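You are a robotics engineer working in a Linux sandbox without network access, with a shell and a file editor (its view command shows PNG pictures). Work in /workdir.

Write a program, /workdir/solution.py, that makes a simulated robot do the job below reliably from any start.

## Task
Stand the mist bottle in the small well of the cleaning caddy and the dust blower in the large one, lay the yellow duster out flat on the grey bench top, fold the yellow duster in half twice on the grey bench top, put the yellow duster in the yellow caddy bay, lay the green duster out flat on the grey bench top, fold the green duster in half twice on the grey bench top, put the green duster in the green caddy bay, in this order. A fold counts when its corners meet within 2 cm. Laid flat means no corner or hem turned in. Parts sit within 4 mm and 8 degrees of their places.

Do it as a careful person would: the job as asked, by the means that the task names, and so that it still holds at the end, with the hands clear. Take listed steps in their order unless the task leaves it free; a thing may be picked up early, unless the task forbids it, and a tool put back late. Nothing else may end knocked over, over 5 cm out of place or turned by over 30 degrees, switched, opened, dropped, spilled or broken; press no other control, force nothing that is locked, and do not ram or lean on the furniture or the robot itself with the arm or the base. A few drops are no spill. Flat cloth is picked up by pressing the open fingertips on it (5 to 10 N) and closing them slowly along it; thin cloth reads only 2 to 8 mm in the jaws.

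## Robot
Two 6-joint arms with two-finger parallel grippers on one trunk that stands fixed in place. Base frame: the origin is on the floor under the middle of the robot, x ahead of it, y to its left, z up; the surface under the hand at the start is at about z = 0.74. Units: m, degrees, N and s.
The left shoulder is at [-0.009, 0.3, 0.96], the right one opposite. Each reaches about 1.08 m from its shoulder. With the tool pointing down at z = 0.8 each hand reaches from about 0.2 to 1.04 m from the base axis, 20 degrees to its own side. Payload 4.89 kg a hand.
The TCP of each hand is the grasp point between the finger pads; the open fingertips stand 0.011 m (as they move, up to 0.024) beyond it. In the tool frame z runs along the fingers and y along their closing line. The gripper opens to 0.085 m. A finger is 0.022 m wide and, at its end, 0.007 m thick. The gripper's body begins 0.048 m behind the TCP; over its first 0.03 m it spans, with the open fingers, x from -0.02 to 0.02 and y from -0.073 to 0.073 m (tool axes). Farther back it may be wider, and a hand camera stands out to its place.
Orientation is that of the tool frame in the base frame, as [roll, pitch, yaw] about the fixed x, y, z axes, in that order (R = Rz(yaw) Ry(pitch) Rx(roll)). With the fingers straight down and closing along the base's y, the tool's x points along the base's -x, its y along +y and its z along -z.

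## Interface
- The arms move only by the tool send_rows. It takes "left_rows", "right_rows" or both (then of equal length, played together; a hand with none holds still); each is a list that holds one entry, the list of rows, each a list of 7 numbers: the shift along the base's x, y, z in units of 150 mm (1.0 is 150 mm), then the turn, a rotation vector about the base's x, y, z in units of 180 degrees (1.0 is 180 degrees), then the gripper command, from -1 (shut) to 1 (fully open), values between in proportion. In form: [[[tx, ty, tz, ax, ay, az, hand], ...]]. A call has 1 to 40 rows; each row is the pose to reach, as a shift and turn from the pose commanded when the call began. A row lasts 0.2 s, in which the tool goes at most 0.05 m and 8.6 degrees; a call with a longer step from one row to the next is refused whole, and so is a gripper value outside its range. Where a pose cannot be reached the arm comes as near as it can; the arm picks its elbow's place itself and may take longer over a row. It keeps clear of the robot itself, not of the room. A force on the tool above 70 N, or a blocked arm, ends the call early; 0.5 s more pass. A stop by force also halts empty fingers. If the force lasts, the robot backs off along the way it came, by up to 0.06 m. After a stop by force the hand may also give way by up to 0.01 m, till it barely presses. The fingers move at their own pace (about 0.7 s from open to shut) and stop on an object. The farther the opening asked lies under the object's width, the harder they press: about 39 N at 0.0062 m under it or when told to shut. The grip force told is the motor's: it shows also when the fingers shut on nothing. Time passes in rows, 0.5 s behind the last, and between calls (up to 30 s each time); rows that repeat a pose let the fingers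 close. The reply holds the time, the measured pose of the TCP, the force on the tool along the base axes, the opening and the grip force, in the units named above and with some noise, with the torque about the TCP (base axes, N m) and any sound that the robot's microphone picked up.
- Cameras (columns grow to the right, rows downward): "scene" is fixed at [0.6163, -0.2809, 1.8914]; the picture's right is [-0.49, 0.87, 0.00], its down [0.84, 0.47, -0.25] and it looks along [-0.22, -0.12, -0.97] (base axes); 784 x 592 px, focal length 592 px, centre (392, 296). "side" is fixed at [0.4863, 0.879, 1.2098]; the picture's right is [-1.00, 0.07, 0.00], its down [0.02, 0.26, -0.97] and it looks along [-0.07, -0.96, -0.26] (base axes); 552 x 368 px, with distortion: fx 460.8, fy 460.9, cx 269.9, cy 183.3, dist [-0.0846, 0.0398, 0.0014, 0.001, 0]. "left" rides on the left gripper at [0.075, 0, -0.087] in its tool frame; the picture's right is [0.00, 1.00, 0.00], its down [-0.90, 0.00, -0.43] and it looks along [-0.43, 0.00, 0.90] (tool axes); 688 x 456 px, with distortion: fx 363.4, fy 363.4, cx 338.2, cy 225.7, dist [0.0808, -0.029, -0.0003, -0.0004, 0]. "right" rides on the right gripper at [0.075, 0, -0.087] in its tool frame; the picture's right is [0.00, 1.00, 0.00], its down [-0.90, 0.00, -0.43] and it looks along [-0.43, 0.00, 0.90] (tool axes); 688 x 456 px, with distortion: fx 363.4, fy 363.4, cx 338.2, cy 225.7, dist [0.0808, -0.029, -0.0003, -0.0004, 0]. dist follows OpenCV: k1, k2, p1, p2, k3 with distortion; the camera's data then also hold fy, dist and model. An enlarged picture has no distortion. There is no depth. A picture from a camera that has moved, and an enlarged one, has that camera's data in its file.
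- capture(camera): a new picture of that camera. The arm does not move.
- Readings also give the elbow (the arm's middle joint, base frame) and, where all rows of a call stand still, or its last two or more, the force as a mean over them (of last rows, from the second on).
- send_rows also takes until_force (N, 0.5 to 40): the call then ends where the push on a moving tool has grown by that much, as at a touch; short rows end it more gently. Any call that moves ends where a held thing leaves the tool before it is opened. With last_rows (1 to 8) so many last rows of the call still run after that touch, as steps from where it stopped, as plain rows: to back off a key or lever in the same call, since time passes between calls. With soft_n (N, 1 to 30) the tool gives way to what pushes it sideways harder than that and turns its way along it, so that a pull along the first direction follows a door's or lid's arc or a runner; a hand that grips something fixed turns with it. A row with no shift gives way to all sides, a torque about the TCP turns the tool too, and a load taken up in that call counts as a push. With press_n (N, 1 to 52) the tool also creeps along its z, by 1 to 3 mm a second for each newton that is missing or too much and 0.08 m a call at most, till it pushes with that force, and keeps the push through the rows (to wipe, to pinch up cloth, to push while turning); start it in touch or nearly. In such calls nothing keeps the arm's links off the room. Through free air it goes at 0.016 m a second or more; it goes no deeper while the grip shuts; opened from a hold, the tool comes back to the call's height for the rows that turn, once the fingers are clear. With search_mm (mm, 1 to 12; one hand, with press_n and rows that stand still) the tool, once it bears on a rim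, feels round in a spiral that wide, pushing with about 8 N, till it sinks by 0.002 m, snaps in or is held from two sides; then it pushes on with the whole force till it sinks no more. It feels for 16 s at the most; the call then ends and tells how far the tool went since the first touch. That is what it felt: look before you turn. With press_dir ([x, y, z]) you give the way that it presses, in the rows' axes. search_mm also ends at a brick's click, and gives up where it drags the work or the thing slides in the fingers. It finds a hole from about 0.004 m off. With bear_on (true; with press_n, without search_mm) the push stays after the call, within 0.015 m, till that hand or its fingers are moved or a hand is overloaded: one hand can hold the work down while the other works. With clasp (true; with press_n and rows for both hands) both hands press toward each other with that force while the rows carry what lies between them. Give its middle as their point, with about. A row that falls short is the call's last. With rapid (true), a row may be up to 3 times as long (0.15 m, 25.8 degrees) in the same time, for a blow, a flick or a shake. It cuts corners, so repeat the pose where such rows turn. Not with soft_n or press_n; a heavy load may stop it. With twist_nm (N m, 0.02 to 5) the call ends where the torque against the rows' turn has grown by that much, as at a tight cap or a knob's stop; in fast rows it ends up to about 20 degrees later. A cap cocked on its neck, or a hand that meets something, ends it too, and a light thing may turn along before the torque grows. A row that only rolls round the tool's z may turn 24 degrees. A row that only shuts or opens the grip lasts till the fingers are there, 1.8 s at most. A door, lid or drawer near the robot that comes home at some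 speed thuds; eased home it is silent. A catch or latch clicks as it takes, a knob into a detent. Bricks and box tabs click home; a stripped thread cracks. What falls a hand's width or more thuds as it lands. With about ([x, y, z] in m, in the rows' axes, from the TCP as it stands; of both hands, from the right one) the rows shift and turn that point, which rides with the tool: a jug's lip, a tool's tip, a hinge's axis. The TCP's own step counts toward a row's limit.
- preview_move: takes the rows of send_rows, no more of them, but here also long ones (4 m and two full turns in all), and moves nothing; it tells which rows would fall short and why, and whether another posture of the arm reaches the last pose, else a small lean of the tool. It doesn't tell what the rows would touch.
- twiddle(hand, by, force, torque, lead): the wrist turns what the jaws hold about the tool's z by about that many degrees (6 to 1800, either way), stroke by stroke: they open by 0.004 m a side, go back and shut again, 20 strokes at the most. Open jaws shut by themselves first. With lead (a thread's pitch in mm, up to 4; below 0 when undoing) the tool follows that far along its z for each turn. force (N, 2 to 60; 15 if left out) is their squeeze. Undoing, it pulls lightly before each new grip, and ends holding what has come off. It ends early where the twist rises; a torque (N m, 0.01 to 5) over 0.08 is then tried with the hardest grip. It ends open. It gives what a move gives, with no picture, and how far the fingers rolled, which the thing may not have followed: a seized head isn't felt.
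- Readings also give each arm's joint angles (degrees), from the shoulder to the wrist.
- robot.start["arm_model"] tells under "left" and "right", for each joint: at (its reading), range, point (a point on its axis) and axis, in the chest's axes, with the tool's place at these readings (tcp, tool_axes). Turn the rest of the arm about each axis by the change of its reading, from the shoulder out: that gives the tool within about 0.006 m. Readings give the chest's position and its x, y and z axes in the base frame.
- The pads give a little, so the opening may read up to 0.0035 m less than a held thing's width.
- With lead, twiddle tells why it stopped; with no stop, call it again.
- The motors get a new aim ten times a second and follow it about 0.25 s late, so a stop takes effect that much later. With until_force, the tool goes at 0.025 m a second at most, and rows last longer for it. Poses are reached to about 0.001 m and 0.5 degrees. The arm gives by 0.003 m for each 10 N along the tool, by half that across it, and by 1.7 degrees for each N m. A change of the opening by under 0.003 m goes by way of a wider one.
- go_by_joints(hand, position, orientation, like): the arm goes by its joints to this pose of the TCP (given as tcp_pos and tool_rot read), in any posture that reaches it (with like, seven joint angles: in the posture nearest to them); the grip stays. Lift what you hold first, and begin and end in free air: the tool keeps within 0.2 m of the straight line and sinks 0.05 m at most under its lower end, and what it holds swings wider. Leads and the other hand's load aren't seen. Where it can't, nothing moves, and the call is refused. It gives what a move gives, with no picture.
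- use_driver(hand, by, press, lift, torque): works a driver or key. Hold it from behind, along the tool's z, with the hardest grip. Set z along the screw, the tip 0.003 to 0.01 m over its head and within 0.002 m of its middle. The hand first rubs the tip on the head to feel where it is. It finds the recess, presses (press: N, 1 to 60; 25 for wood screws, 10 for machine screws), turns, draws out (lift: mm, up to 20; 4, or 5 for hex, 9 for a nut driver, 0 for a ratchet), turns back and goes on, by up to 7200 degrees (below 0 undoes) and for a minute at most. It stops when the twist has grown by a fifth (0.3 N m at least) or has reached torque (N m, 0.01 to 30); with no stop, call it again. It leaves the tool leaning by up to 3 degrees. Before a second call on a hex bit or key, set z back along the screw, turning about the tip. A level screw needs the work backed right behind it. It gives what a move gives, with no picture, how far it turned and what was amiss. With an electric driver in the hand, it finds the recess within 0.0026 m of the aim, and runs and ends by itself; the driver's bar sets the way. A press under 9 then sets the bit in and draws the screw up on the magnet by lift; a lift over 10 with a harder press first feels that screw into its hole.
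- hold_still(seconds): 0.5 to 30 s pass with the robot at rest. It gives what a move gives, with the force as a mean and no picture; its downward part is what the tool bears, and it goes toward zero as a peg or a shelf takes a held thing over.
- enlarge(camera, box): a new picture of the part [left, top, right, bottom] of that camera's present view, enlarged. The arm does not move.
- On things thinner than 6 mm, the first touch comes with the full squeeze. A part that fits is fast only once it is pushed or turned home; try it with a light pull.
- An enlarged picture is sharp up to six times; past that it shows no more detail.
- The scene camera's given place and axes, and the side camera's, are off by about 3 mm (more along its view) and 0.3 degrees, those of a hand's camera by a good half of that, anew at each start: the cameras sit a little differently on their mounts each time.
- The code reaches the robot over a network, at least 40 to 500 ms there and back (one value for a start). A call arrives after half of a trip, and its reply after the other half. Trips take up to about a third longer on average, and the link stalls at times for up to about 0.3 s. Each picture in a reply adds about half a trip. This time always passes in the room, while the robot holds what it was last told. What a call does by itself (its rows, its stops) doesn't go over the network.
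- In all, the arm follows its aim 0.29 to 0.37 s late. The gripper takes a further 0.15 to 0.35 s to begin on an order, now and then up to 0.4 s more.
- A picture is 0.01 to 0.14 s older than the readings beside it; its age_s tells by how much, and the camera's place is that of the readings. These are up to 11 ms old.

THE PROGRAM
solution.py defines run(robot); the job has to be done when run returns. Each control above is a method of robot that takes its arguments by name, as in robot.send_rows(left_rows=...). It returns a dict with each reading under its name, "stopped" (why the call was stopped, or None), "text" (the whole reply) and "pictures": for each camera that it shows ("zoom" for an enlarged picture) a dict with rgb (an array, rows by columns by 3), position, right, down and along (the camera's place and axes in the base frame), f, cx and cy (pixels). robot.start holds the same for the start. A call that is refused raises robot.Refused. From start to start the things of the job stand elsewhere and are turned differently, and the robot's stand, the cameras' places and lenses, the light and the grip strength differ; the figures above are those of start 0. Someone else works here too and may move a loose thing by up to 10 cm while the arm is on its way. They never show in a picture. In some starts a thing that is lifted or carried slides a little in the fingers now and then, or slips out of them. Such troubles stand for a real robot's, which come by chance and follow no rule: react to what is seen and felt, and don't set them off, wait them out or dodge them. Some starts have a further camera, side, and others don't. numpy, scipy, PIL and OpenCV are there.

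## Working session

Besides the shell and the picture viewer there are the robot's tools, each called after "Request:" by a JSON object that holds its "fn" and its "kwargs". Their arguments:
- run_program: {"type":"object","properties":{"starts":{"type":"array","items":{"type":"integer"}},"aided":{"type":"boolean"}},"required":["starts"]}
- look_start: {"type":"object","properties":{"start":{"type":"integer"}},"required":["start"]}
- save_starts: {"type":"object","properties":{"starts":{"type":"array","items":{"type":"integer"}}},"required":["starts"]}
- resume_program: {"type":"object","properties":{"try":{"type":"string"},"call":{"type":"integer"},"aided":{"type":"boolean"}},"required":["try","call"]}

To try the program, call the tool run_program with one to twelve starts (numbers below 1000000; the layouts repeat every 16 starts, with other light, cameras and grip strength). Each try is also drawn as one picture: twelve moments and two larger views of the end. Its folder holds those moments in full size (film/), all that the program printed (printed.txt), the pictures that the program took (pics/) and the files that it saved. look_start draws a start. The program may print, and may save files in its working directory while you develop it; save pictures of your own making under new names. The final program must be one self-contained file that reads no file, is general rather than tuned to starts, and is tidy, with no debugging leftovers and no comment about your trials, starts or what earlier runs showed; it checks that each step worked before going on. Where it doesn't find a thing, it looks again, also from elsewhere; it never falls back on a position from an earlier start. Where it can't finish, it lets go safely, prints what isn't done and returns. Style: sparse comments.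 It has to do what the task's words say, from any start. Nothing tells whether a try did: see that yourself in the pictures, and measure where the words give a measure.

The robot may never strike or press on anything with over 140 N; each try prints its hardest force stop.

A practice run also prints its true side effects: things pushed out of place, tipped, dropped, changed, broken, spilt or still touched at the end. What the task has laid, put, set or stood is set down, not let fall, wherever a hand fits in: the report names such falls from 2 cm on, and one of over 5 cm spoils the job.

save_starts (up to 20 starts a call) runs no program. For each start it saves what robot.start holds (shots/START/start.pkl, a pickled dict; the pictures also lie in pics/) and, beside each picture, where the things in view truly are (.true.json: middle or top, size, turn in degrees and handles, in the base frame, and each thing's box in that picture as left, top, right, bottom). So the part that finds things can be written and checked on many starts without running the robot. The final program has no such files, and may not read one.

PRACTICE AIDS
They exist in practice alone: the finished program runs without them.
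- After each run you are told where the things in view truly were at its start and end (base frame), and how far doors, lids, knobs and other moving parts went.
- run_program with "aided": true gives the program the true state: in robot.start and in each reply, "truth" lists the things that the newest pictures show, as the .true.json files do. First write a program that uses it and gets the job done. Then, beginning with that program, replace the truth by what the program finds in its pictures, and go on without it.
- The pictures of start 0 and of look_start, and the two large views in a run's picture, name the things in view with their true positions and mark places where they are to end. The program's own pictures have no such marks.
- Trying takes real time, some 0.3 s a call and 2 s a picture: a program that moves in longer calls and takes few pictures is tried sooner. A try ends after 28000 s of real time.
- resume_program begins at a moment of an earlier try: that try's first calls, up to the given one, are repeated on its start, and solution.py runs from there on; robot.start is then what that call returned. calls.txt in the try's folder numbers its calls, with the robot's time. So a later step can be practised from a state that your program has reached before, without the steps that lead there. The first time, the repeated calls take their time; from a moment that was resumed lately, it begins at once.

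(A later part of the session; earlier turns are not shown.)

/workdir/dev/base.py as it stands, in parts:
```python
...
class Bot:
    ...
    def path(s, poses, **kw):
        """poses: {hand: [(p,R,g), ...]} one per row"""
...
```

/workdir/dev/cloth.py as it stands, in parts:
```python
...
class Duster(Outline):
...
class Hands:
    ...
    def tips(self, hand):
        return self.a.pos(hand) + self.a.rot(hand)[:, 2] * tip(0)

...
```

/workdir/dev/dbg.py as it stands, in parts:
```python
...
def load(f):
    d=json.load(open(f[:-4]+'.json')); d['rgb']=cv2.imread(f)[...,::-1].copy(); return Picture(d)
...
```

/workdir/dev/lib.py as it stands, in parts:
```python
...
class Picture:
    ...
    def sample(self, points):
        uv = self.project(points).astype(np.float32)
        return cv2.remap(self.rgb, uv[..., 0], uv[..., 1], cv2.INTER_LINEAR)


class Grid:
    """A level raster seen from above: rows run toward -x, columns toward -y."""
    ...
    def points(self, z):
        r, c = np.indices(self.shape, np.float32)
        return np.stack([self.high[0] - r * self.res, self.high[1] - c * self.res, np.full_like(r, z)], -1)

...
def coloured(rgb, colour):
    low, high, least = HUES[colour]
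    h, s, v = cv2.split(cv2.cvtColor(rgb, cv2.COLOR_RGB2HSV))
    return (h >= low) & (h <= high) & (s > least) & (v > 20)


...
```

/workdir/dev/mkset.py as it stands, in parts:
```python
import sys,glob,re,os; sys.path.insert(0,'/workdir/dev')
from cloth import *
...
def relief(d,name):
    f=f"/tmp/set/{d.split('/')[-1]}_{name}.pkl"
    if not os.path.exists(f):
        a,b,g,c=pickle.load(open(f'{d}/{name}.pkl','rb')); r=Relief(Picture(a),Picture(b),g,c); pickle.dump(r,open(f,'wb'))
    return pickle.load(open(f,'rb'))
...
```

View /tmp/m0.png

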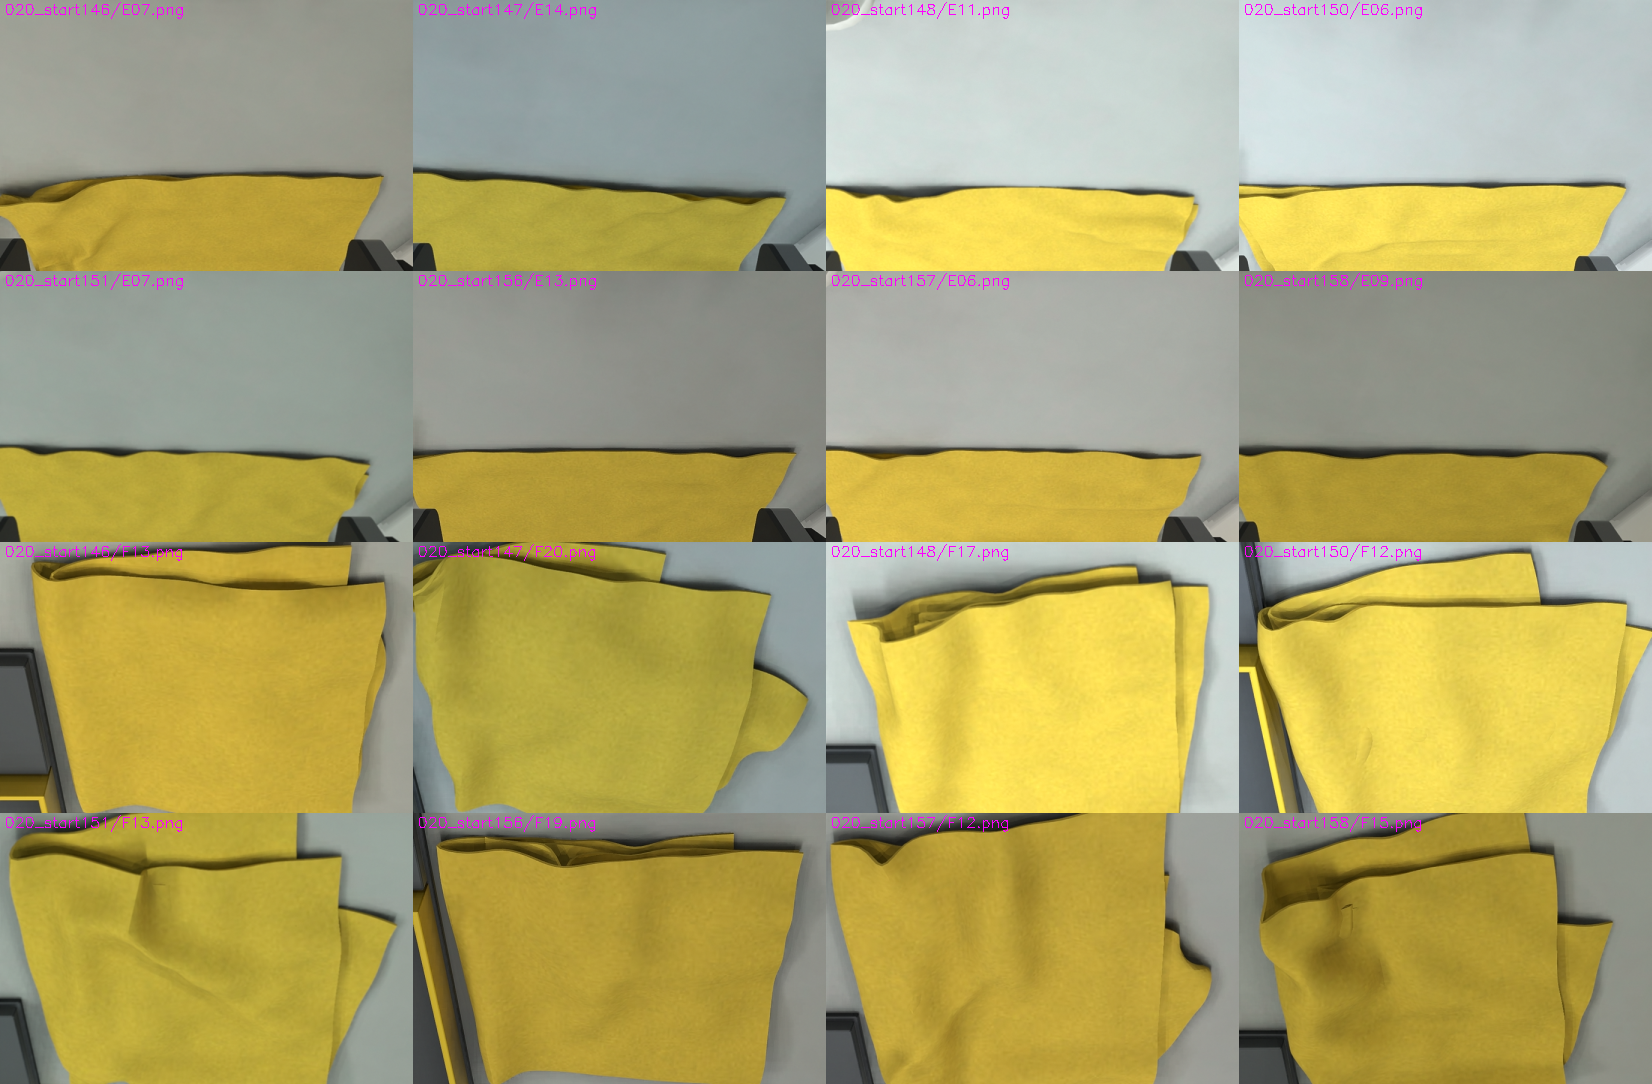

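View /tmp/m.png

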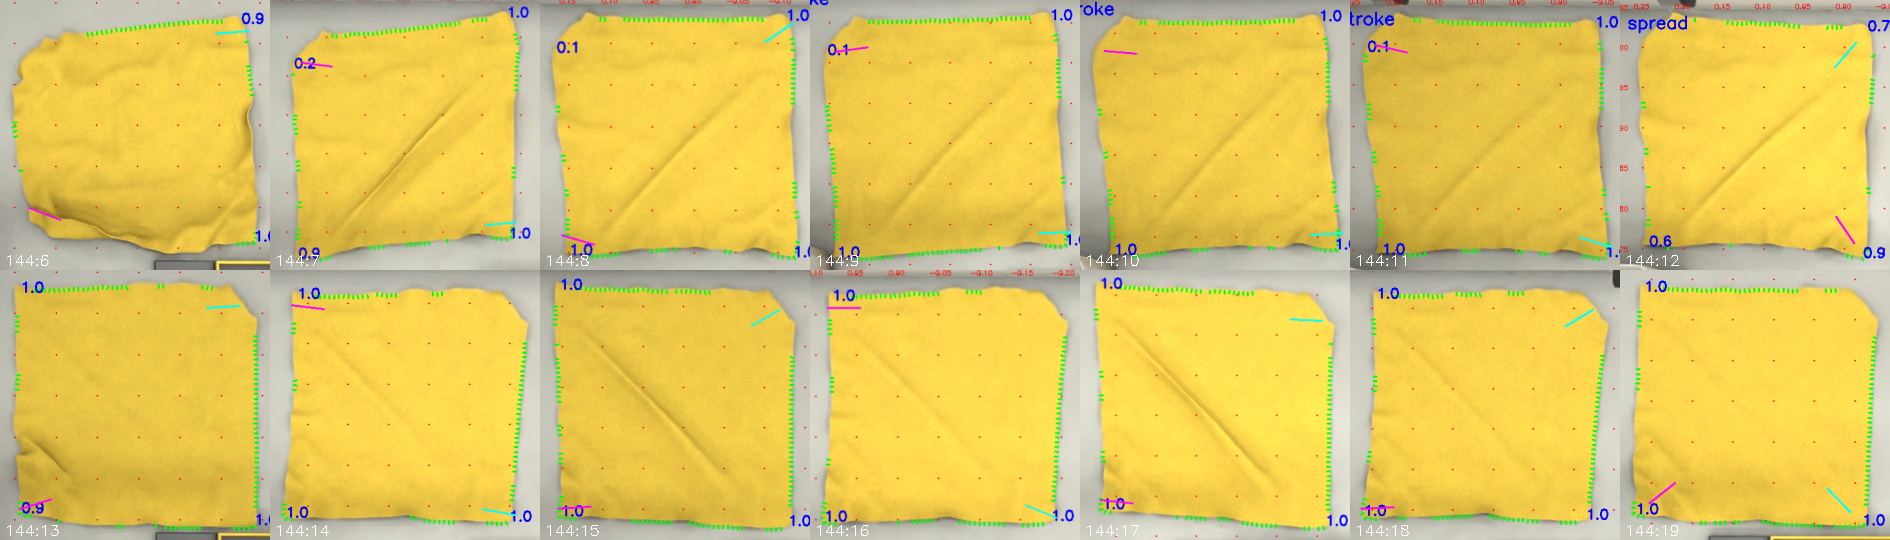

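```bash
cd /workdir; python3 - <<'EOF'
import sys; sys.path.insert(0,'/workdir/dev')
from mkset import *
ims=[]
for r,s,ls in (('020',144,(6,7,9,11,13,15,19)),('019',126,(5,7,9)),('019',114,(21,25,28,30))):
    for l in ls:
        d=f'/workdir/runs/{r}_start{s}'; v=Duster(relief(d,f'L{l:02d}')); k=int(np.argmax(v.blunt))
        c=v.tips[k]+(v.square.mean(0)-v.square[k])*0.08
        pic=Picture(pickle.load(open(f'{d}/L{l:02d}.pkl','rb'))[0]); g=Grid(c[:2]-0.05,c[:2]+0.05,0.1/270)
        im=cv2.resize(pic.sample(g.points(TOP+0.003)),(270,270)); gr=im[...,1].astype(np.float32); m=coloured(im,'yellow')
        im=np.clip((gr-np.median(gr[m]))*5+140,0,255).astype(np.uint8)*m
        cv2.putText(im,f'{s}:{l}',(4,265),0,0.5,255,1); ims.append(im)
cv2.imwrite('/tmp/m.png',np.vstack([np.hstack(ims[i:i+7]) for i in range(0,14,7)]))
EOF
cat runs/020_start*/log.txt | grep -E " (pinched|pressed|landed) " | awk '{print $2,$(NF-1),$NF}' | sed 's/w=//;s/ff=//' | python3 -c "
import sys,numpy as np
R=[l.split() for l in sys.stdin]
for k in ('pressed','pinched'):
    a=np.array([[float(x) for x in r[1:]] for r in R if r[0]==k]); print(k,len(a),np.percentile(a[:,0]*1000,[5,15,25,50,75,85,95]).round(1),np.percentile(a[:,1],[5,25,50,75,95]))
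"; grep -h -m6 -i "w=" runs/006*/log.txt runs/006*/printed.txt | cut -c1-260
```

```text
pressed 219 [40.6 45.3 50.  50.5 51.4 70.4 71.2] [0.39 0.8  1.2  1.9  3.62]
pinched 219 [1.9 2.1 2.3 2.9 4.1 5.9 9.6] [21.06 24.85 27.2  38.1  43.7 ]
[102.9|14|c7] pressed left [0.9115, -0.0067, 0.766] [175.3, 13.5, 133.2] F[-1.8, 0.6, 5.7] w=0.0503 ff=1.3
[102.9|14|c7] pressed right [0.7627, -0.153, 0.7624] [179.9, 0.1, 133.7] F[-1.2, 0.1, 6.4] w=0.0501 ff=0.6
[108.7|31|c8] pinched left [0.9108, -0.0082, 0.7669] [175.3, 13.4, 133.2] F[-2.1, -2.8, 7.0] w=0.0021 ff=44.4
[108.7|31|c8] pinched right [0.7644, -0.1527, 0.7659] [179.5, 0.1, 133.7] F[2.4, 1.8, 7.6] w=0.0027 ff=10.6
[110.2|38|c11] left [0.9104, -0.0074, 0.7901] [175.6, 13.2, 133.2] F[-3.2, -2.0, 1.0] w=0.0021 ff=43.2 right [0.7642, -0.1521, 0.7903] [179.6, 0.1, 133.7] F[3.4, 2.8, 0.3] w=0.0027 ff=11.5
[111.7|41|c12] left [0.9116, -0.0062, 0.791] [175.6, 13.2, 133.3] F[0.3, 0.9, 0.2] w=0.0 ff=35.6 right [0.7635, -0.1527, 0.7904] [179.6, 0.1, 133.7] F[-0.1, 0.6, 0.0] w=0.0026 ff=43.3
```

View /tmp/m.png

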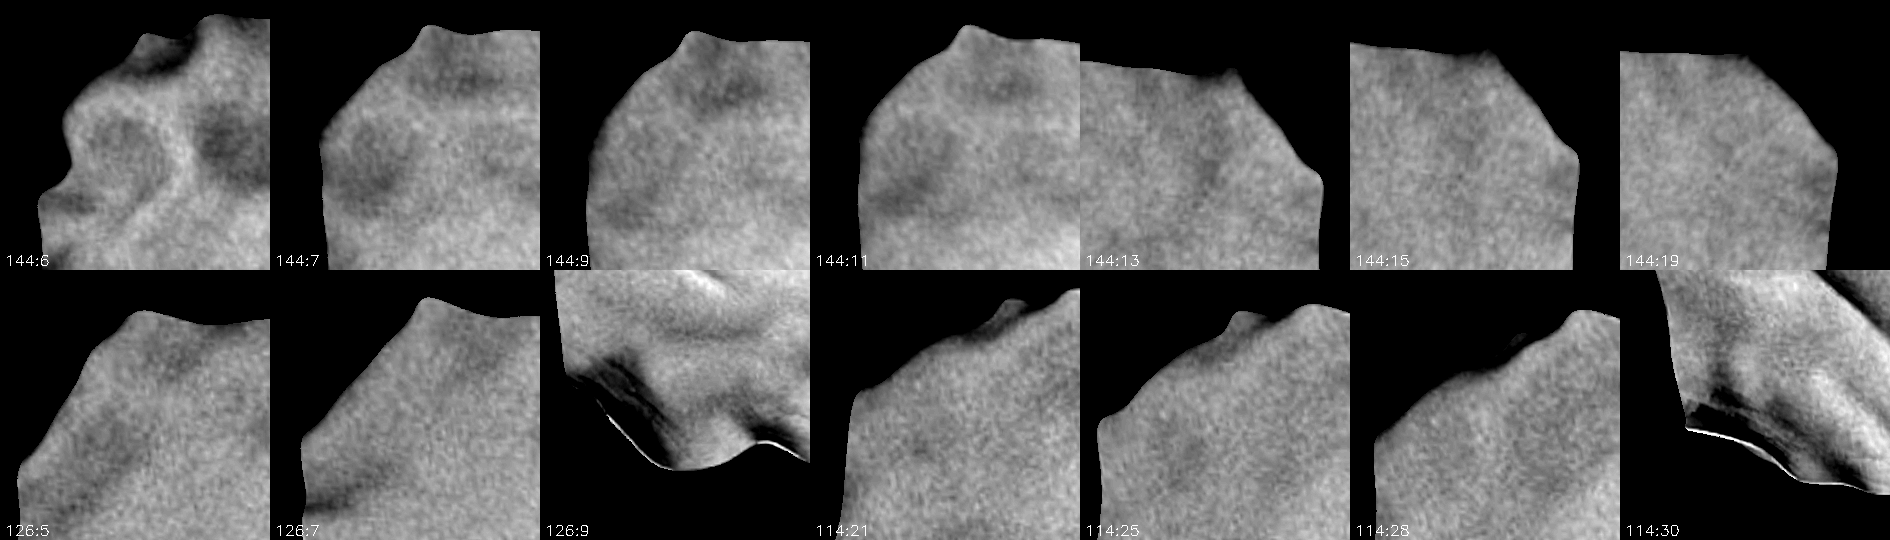

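```bash
cd /workdir; ls; ls dev; wc -l dev/*.py solution.py; cat dev/lib.py
```

```text
dev
pics
runs
shots
solution.py
start0
__pycache__
base.py
cloth.py
cloth_015.py
cloth_018.py
cloth_old.py
corn.py
corner_t.py
counter
dbg.py
fake.py
lib.py
lib_015.py
lib_018.py
mkset.py
montage.py
ol_t.py
pick.py
plan_t.py
pol_t.py
seq.py
sharp_t.py
show.py
stereo_t.py
story.py
top.py
   281 dev/base.py
   672 dev/cloth.py
   540 dev/cloth_015.py
   626 dev/cloth_018.py
   370 dev/cloth_old.py
    15 dev/corn.py
    46 dev/corner_t.py
    71 dev/dbg.py
    61 dev/fake.py
   408 dev/lib.py
   392 dev/lib_015.py
   401 dev/lib_018.py
    33 dev/mkset.py
    17 dev/montage.py
    13 dev/ol_t.py
    13 dev/pick.py
    12 dev/plan_t.py
    17 dev/pol_t.py
    21 dev/seq.py
    14 dev/sharp_t.py
    12 dev/show.py
     6 dev/stereo_t.py
    20 dev/story.py
    14 dev/top.py
    85 solution.py
  4160 total
import numpy as np
import cv2
from scipy import ndimage
from scipy.spatial.transform import Rotation as Rot

TOP = 0.74
FELT = TOP + 0.0025
SIDE = {'left': 1.0, 'right': -1.0}
OTHER = {'left': 'right', 'right': 'left'}
UP = np.array([0.0, 0.0, 1.0])
XY = np.array([1.0, 1.0, 0.0])
SHUT = -1.0
SHOULDER = np.array([0.06, -0.42, 0.96])


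def vec(*a):
    return np.array(a, float)


def at(p, z):
    return vec(p[0], p[1], z)


def norm(v):
    return float(np.linalg.norm(v))


def unit(v):
    return np.asarray(v, float) / max(norm(v), 1e-9)


def cross(a, b):
    return vec(a[1] * b[2] - a[2] * b[1], a[2] * b[0] - a[0] * b[2], a[0] * b[1] - a[1] * b[0])


def heading(d):
    return float(np.degrees(np.arctan2(d[1], d[0])))


def way(deg):
    return vec(np.cos(np.radians(deg)), np.sin(np.radians(deg)), 0)


def wrap(deg, period=360.0):
    return (deg + period / 2) % period - period / 2


def turn(axis, deg):
    return cv2.Rodrigues(unit(axis) * np.radians(deg))[0]


def down(yaw=0.0, lean=0.0, toward=None):
    """Tool pointing down, its fingertips leaning toward a heading (by default away from its camera)."""
    R = turn(UP, yaw) @ np.diag([-1.0, 1.0, -1.0])
    return turn(way((yaw if toward is None else toward) - 90), lean) @ R


def jaw(opening):
    return float(np.clip(opening / 0.0425 - 1, -1, 1))


def tip(opening):
    """How far the fingertips stand beyond the TCP."""
    return 0.024 - 0.057 * (1 - np.sqrt(1 - (opening / 0.114 - 0.105) ** 2))


def wrist(hand, p, R):
    """The wrist's three joints from the tool back, the distance from the shoulder, and the last joint's angle."""
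    m = vec(1, -SIDE[hand], 1)
    z, x = R[:, 2] * m, R[:, 0] * m
    c = (p - 0.242 * R[:, 2]) * m - SHOULDER
    pan = np.arctan2(c[1], c[0]) - np.arcsin(min(1, 0.134 / np.hypot(c[0], c[1])))
    across = vec(-np.sin(pan), np.cos(pan), 0)
    w = unit(cross(z, across))
    joints = np.array([c, c - 0.1 * w, c - 0.1 * w - 0.134 * across])
    return (joints + SHOULDER) * m, norm(joints[2]), np.degrees(np.arctan2(cross(-w, x) @ z, -w @ x))


def stretch(hand, p, R):
    return wrist(hand, p, R)[1:]


def gripper(p, R, opening=0.0):
    """Balls (x, y, z, radius) that stand for a gripper with its camera."""
    w, end = opening / 2, tip(opening)
    finger = [(-0.005, w + 0.004, end - 0.006, 0.008), (0.005, w + 0.004, end - 0.006, 0.008), (0, w + 0.004, end - 0.018, 0.012),
              (0, w + 0.008, end - 0.038, 0.015), (0, 0.017 + 0.85 * w, -0.045, 0.018), (0, 0.049 + 0.2 * w, -0.073, 0.017)]
    local = finger + [(x, -y, z, r) for x, y, z, r in finger] + [(0, 0, -0.07, 0.028), (0.08, 0, -0.1, 0.028)]
    local = np.array(local + [(0, 0, z, 0.045) for z in (-0.105, -0.14, -0.18, -0.22, -0.26)])
    return np.c_[p + local[:, :3] @ R.T, local[:, 3]]


def body(hand, p, R, opening=0.0):
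    """Balls that stand for a gripper, its wrist and its forearm."""
    joints, span, _ = wrist(hand, p, R)
    shoulder = SHOULDER * vec(1, -SIDE[hand], 1)
    u = unit(joints[2] - shoulder)
    bend = np.sqrt(max(0.0, 0.409 ** 2 - (span / 2) ** 2))
    chain = [*joints, (joints[2] + shoulder) / 2 + bend * unit(UP - u[2] * u)]
    links = np.vstack([np.linspace(a, b, n, endpoint=False) for a, b, n in zip(chain, chain[1:], (2, 3, 7))])
    links = np.vstack([links, joints[1] + 0.2 * (joints[1] - joints[0])])
    return np.vstack([gripper(p, R, opening), np.c_[links, np.full(len(links), 0.058)]])


def gap(a, b):
    return float((np.linalg.norm(a[:, None, :3] - b[None, :, :3], axis=2) - a[:, None, 3] - b[None, :, 3]).min())


def block(middle, size, yaw, top, rounding=0.0):
    return [middle[0], middle[1], size[0] / 2, size[1] / 2, *way(yaw)[:2], top, rounding]


def frame(middle, size, yaw, top, thick):
    """The four walls of an open box."""
    return [block(at(middle, 0) + way(yaw + 90 * k) * (size[k % 2] - thick) / 2, (thick, size[1 - k % 2]), yaw + 90 * k, top)
            for k in range(4)]


class Room(dict):
    """Named lists of upright blocks that the arms keep clear of."""

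    def gap(self, balls, without=()):
        x, y, long, wide, c, s, top, rounding = np.array([b for k, v in self.items() if k not in without for b in v]).T
        dx, dy = balls[:, :1] - x, balls[:, 1:2] - y
        level = np.hypot(np.maximum(np.abs(dx * c + dy * s) - long, 0), np.maximum(np.abs(dy * c - dx * s) - wide, 0))
        return float((np.hypot(np.maximum(level - rounding, 0), np.maximum(balls[:, 2:3] - top, 0)) - balls[:, 3:]).min())


def outward(hand, p):
    return heading(p[:2] - vec(0.06, 0.42 * SIDE[hand]))


def reaching(hand, p, R, limit=0.8):
    """R, leaned away from the shoulder as far as it takes to reach p."""
    axis = way(outward(hand, p) - 90)
    for lean in range(0, 62, 2):
        S = turn(axis, lean) @ R
        if stretch(hand, p, S)[0] < limit:
            break
    return S


def touching(p, R, opening, z=FELT):
    """The TCP's place when the fingertips stand on height z round p."""
    return at(p, z + 0.011 * abs(R[2, 0])) - R[:, 2] * tip(opening)


class Picture:
    def __init__(self, data):
        self.data = data
        self.rgb = data['rgb']
        self.pos = np.array(data['position'], float)
        self.axes = np.array([data['right'], data['down'], data['along']], float)
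        self.f = vec(data['f'], data.get('fy', data['f']))
        self.centre = vec(data['cx'], data['cy'])
        self.dist = np.array(data.get('dist', np.zeros(5)), float)

    def project(self, points):
        q = (np.asarray(points) - self.pos) @ self.axes.T
        n = np.clip(q[..., :2] / np.maximum(q[..., 2:], 1e-3), -1.4, 1.4)
        if self.dist.any():
            k1, k2, p1, p2, _ = self.dist
            x, y = n[..., 0], n[..., 1]
            r2 = x * x + y * y
            k = 1 + k1 * r2 + k2 * r2 * r2
            n = np.stack([x * k + 2 * p1 * x * y + p2 * (r2 + 2 * x * x),
                          y * k + p1 * (r2 + 2 * y * y) + 2 * p2 * x * y], -1)
        return n * self.f + self.centre

    def ray(self, uv):
        uv = np.asarray(uv, float)
        K = np.array([[self.f[0], 0, self.centre[0]], [0, self.f[1], self.centre[1]], [0, 0, 1]])
        n = cv2.undistortPoints(uv.reshape(-1, 1, 2), K, self.dist).reshape(-1, 2)
        return (np.c_[n, np.ones(len(n))] @ self.axes).reshape(uv.shape[:-1] + (3,))

    def onto(self, uv, z):
        d = self.ray(uv)
        return self.pos + d * ((z - self.pos[2]) / d[..., 2])[..., None]

    def sample(self, points):
        uv = self.project(points).astype(np.float32)
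        return cv2.remap(self.rgb, uv[..., 0], uv[..., 1], cv2.INTER_LINEAR)


class Grid:
    """A level raster seen from above: rows run toward -x, columns toward -y."""

    def __init__(self, low, high, res):
        self.res, self.high = res, vec(high[0], high[1])
        self.shape = tuple(np.ceil((self.high - np.asarray(low)[:2]) / res).astype(int))

    def points(self, z):
        r, c = np.indices(self.shape, np.float32)
        return np.stack([self.high[0] - r * self.res, self.high[1] - c * self.res, np.full_like(r, z)], -1)

    def cell(self, p):
        """Column and row."""
        return ((self.high - np.asarray(p)[..., :2]) / self.res)[..., ::-1]

    def place(self, cell):
        return self.high - np.asarray(cell, float)[..., ::-1] * self.res


def blur(image, sigma):
    return cv2.GaussianBlur(image, (0, 0), sigma)


def disc(radius):
    return cv2.getStructuringElement(cv2.MORPH_ELLIPSE, (2 * int(radius) + 1,) * 2)


def largest(mask):
    n, labels, stats, _ = cv2.connectedComponentsWithStats(mask.astype(np.uint8))
    return labels == 1 + np.argmax(stats[1:, 4]) if n > 1 else mask.astype(bool)


HUES = {'yellow': (15, 34, 120), 'green': (46, 82, 70)}


def coloured(rgb, colour):
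    low, high, least = HUES[colour]
    h, s, v = cv2.split(cv2.cvtColor(rgb, cv2.COLOR_RGB2HSV))
    return (h >= low) & (h <= high) & (s > least) & (v > 20)


def grain(rgb):
    g = np.log(cv2.cvtColor(rgb, cv2.COLOR_RGB2GRAY).astype(np.float32) + 4)
    g = blur(g, 0.7) - blur(g, 2.5)
    return g / (np.sqrt(blur(g * g, 2.5)) + 0.002)


class Relief:
    """A duster's outline and heights over the bench, from two pictures taken side by side."""

    def __init__(self, a, b, grid, colour, tallest=0.07):
        self.grid = grid
        plane = grid.points(TOP)
        first, second = a.sample(plane), b.sample(plane)
        seen = cv2.morphologyEx(coloured(first, colour).astype(np.uint8), cv2.MORPH_OPEN, disc(2))
        seen = largest(cv2.morphologyEx(seen, cv2.MORPH_OPEN, disc(0.004 / grid.res)))
        seen = coloured(first, colour) & (cv2.dilate(seen.astype(np.uint8), disc(0.004 / grid.res)) > 0)
        A, B = grain(first), grain(second)
        base, above = a.pos[1] - b.pos[1], a.pos[2] - TOP
        shifts = np.arange(-3, abs(base) * tallest / (above - tallest) / grid.res + 1).astype(int)
        power = blur(A * A, 4), blur(B * B, 4)
        score = []
        for s in shifts * int(np.sign(base)):
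            score.append(blur(A * np.roll(B, s, 1), 4) / np.sqrt(power[0] * np.roll(power[1], s, 1) + 1e-6))
        score = np.array(score)
        k = np.clip(score.argmax(0), 1, len(shifts) - 2)
        lo, mid, hi = (np.take_along_axis(score, (k + i)[None], 0)[0] for i in (-1, 0, 1))
        shift = (shifts[k] + np.clip((lo - hi) / np.minimum(2 * (lo + hi - 2 * mid), -1e-6), -1, 1)) * grid.res
        height = cv2.medianBlur((above * shift / (abs(base) + shift)).astype(np.float32), 5)
        sure = seen & (mid > 0.4)
        if sure.any():
            height = height[tuple(ndimage.distance_transform_edt(~sure, return_distances=False, return_indices=True))]
            height += 0.003 - np.clip(np.percentile(height[sure], 1), -0.005, 0.003)
        self.rgb, self.mask, self.height, self.sure = first, seen, height, sure
        grey = np.log(cv2.cvtColor(first, cv2.COLOR_RGB2GRAY).astype(np.float32) + 4)
        self.lines = (blur(grey, 4) - blur(grey, 1.5)) * cv2.erode(seen.astype(np.uint8), disc(6))
        self.eye = a.pos

    def seen(self, image, points):
        cell = self.grid.cell(points)
        return ndimage.map_coordinates(image, [cell[..., 1], cell[..., 0]], order=1, mode='nearest')

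    def behind(self, points):
        """Where the cloth above these points of the bench shows in the raster."""
        shown = points
        for _ in range(3):
            height = self.seen(self.height, shown)[..., None]
            shown = points + (points - self.eye) * XY * height / (self.eye[2] - TOP - height)
        return shown

    def at(self, points):
        return self.seen(self.height, self.behind(points))

    def covers(self, points):
        return self.seen(self.mask.astype(np.float32), self.behind(points))


class Outline:
    """A relief's rim in steps of 2 mm, anticlockwise from above, with its bends and how thick it is."""
    STEP = 0.002

    def __init__(self, relief):
        self.relief = relief
        res = relief.grid.res
        rim = max(cv2.findContours(relief.mask.astype(np.uint8), cv2.RETR_EXTERNAL, cv2.CHAIN_APPROX_NONE)[0], key=len)
        rim = ndimage.gaussian_filter1d(rim[:, 0].astype(float), 1.5, axis=0, mode='wrap')
        s = np.r_[0, np.cumsum(np.linalg.norm(np.roll(rim, -1, 0) - rim, axis=1))] * res
        t = np.arange(0, s[-1], self.STEP)
        self.cells = np.stack([np.interp(t, s, np.r_[rim[:, k], rim[0, k]]) for k in (0, 1)], 1)
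        flat = np.c_[relief.grid.place(self.cells), np.full(len(t), TOP)]
        self.n = len(t)
        along = np.roll(flat, -4, 0) - np.roll(flat, 4, 0)
        self.inward = np.cross(UP, along / np.linalg.norm(along, axis=1, keepdims=True))
        depths = np.arange(0.003, 0.031, 0.002)
        self.profile = relief.seen(relief.height, flat[:, None] + self.inward[:, None] * depths[:, None])
        edge = ndimage.median_filter(self.profile[:, 0], 7, mode='wrap')
        self.xy = (flat + (relief.eye - flat) * (edge / (relief.eye[2] - TOP))[:, None]) * XY
        self.thick = ndimage.median_filter(self.profile[:, :6].max(1), 5, mode='wrap')
        self.bend = self.turning(self.xy, 8)
        self.keenness = np.min([self.turning(flat, k) for k in (3, 7, 12)], axis=0)

    @staticmethod
    def turning(xy, k):
        a, b = xy - np.roll(xy, k, 0), np.roll(xy, -k, 0) - xy
        return np.degrees(np.arctan2(np.cross(a, b)[:, 2], (a * b).sum(1)))

    def peaks(self, least=45):
        return np.flatnonzero((self.bend > least) & (self.bend == ndimage.maximum_filter1d(self.bend, 15, mode='wrap')))

    def part(self, i, n, sense=1):
        return (i + sense * np.arange(n)) % self.n


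class Arms:
    def __init__(self, robot):
        self.robot, self.now = robot, robot.start
        self.grip = {h: SHUT if self.now[h + '_finger_force'] > 5 else jaw(self.width(h)) for h in SIDE}
        shown = robot.start['pictures']
        self.mount = {h: (Picture(shown[h]), self.pos(h), self.rot(h)) for h in SIDE if h in shown}

    def pos(self, hand):
        return np.array(self.now[hand + '_tcp_pos'])

    def rot(self, hand):
        return Rot.from_euler('xyz', self.now[hand + '_tool_rot'], degrees=True).as_matrix()

    def width(self, hand):
        return self.now[hand + '_grip_width']

    def force(self, hand):
        return np.array(self.now.get(hand + '_mean force', self.now[hand + '_force']))

    def note(self, reply):
        if 'left_tcp_pos' in reply:
            self.now = reply
        return reply

    def play(self, poses, **options):
        """Send one row for each (place, orientation, grip) of each hand; tell why it stopped, if it did."""
        base = {h: (self.pos(h), self.rot(h)) for h in poses}
        for i in range(0, len(next(iter(poses.values()))), 40):
            rows = {}
            for h, all_poses in poses.items():
                part, (p0, R0) = all_poses[i:i + 40], base[h]
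                rows[h + '_rows'] = [[[*map(float, (p - p0) / 0.15),
                                       *map(float, Rot.from_matrix(R @ R0.T).as_rotvec() / np.pi), float(g)]
                                      for p, R, g in part]]
                base[h], self.grip[h] = part[-1][:2], part[-1][2]
            stopped = self.note(self.robot.send_rows(**rows, **options))['stopped']
            if stopped:
                return stopped
        return None

    def pose(self, hand):
        return self.pos(hand), self.rot(hand), self.grip[hand]

    def rows(self, ways, speed=0.23, start=None):
        """Row by row through each hand's waypoints (place, orientation, grip); None or no entry keeps a value."""
        now = {h: start[h] if start else self.pose(h) for h in ways}
        poses = {h: [] for h in ways}
        for k in range(max(map(len, ways.values()))):
            if not any(k < len(points) and points[k] for points in ways.values()):
                continue
            goal, spin, n = {}, {}, 1
            for h, points in ways.items():
                asked = (*points[k], None, None, None)[:3] if k < len(points) else (None,) * 3
                goal[h] = tuple(old if new is None else new for new, old in zip(asked, now[h]))
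                spin[h] = Rot.from_matrix(goal[h][1] @ now[h][1].T).as_rotvec()
                n = max(n, norm(goal[h][0] - now[h][0]) / (0.2 * speed), np.degrees(norm(spin[h])) / 8)
            for h in ways:
                (p, R, g), (q, _, e) = now[h], goal[h]
                for f in np.linspace(0, 1, int(np.ceil(n)) + 1)[1:]:
                    poses[h].append((p + f * (q - p), cv2.Rodrigues(f * spin[h])[0] @ R, g + f * (e - g)))
            now = goal
        return poses

    def move(self, ways, speed=0.23, hold=0, **options):
        return self.play({h: rows + rows[-1:] * hold for h, rows in self.rows(ways, speed).items()}, **options)

    def see(self, camera):
        picture = Picture(self.note(self.robot.capture(camera=camera))['pictures'][camera])
        if camera in SIDE:
            self.mount[camera] = picture, self.pos(camera), self.rot(camera)
        return picture

    def expect(self, hand, pose=None):
        """The hand's camera as it now stands, or would at a pose, without taking a picture."""
        if hand not in self.mount:
            self.see(hand)
        old, p, R = self.mount[hand]
        q, S = (pose or self.pose(hand))[:2]
        view = Picture(old.data)
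        view.pos, view.axes = q + S @ R.T @ (old.pos - p), old.axes @ R @ S.T
        return view

    def zoom(self, hand, points):
        """An enlarged picture that holds these points."""
        view = self.expect(hand)
        size = vec(*view.rgb.shape[1::-1])
        uv = np.clip(view.project(points), 0, size)
        half = size * np.clip(max(np.ptp(uv, axis=0) / size), 1 / 6, 1) / 2
        middle = np.clip((uv.min(0) + uv.max(0)) / 2, half, size - half)
        box = [int(round(x)) for x in (*(middle - half), *(middle + half))]
        return Picture(self.note(self.robot.enlarge(camera=hand, box=box))['pictures']['zoom'])
```

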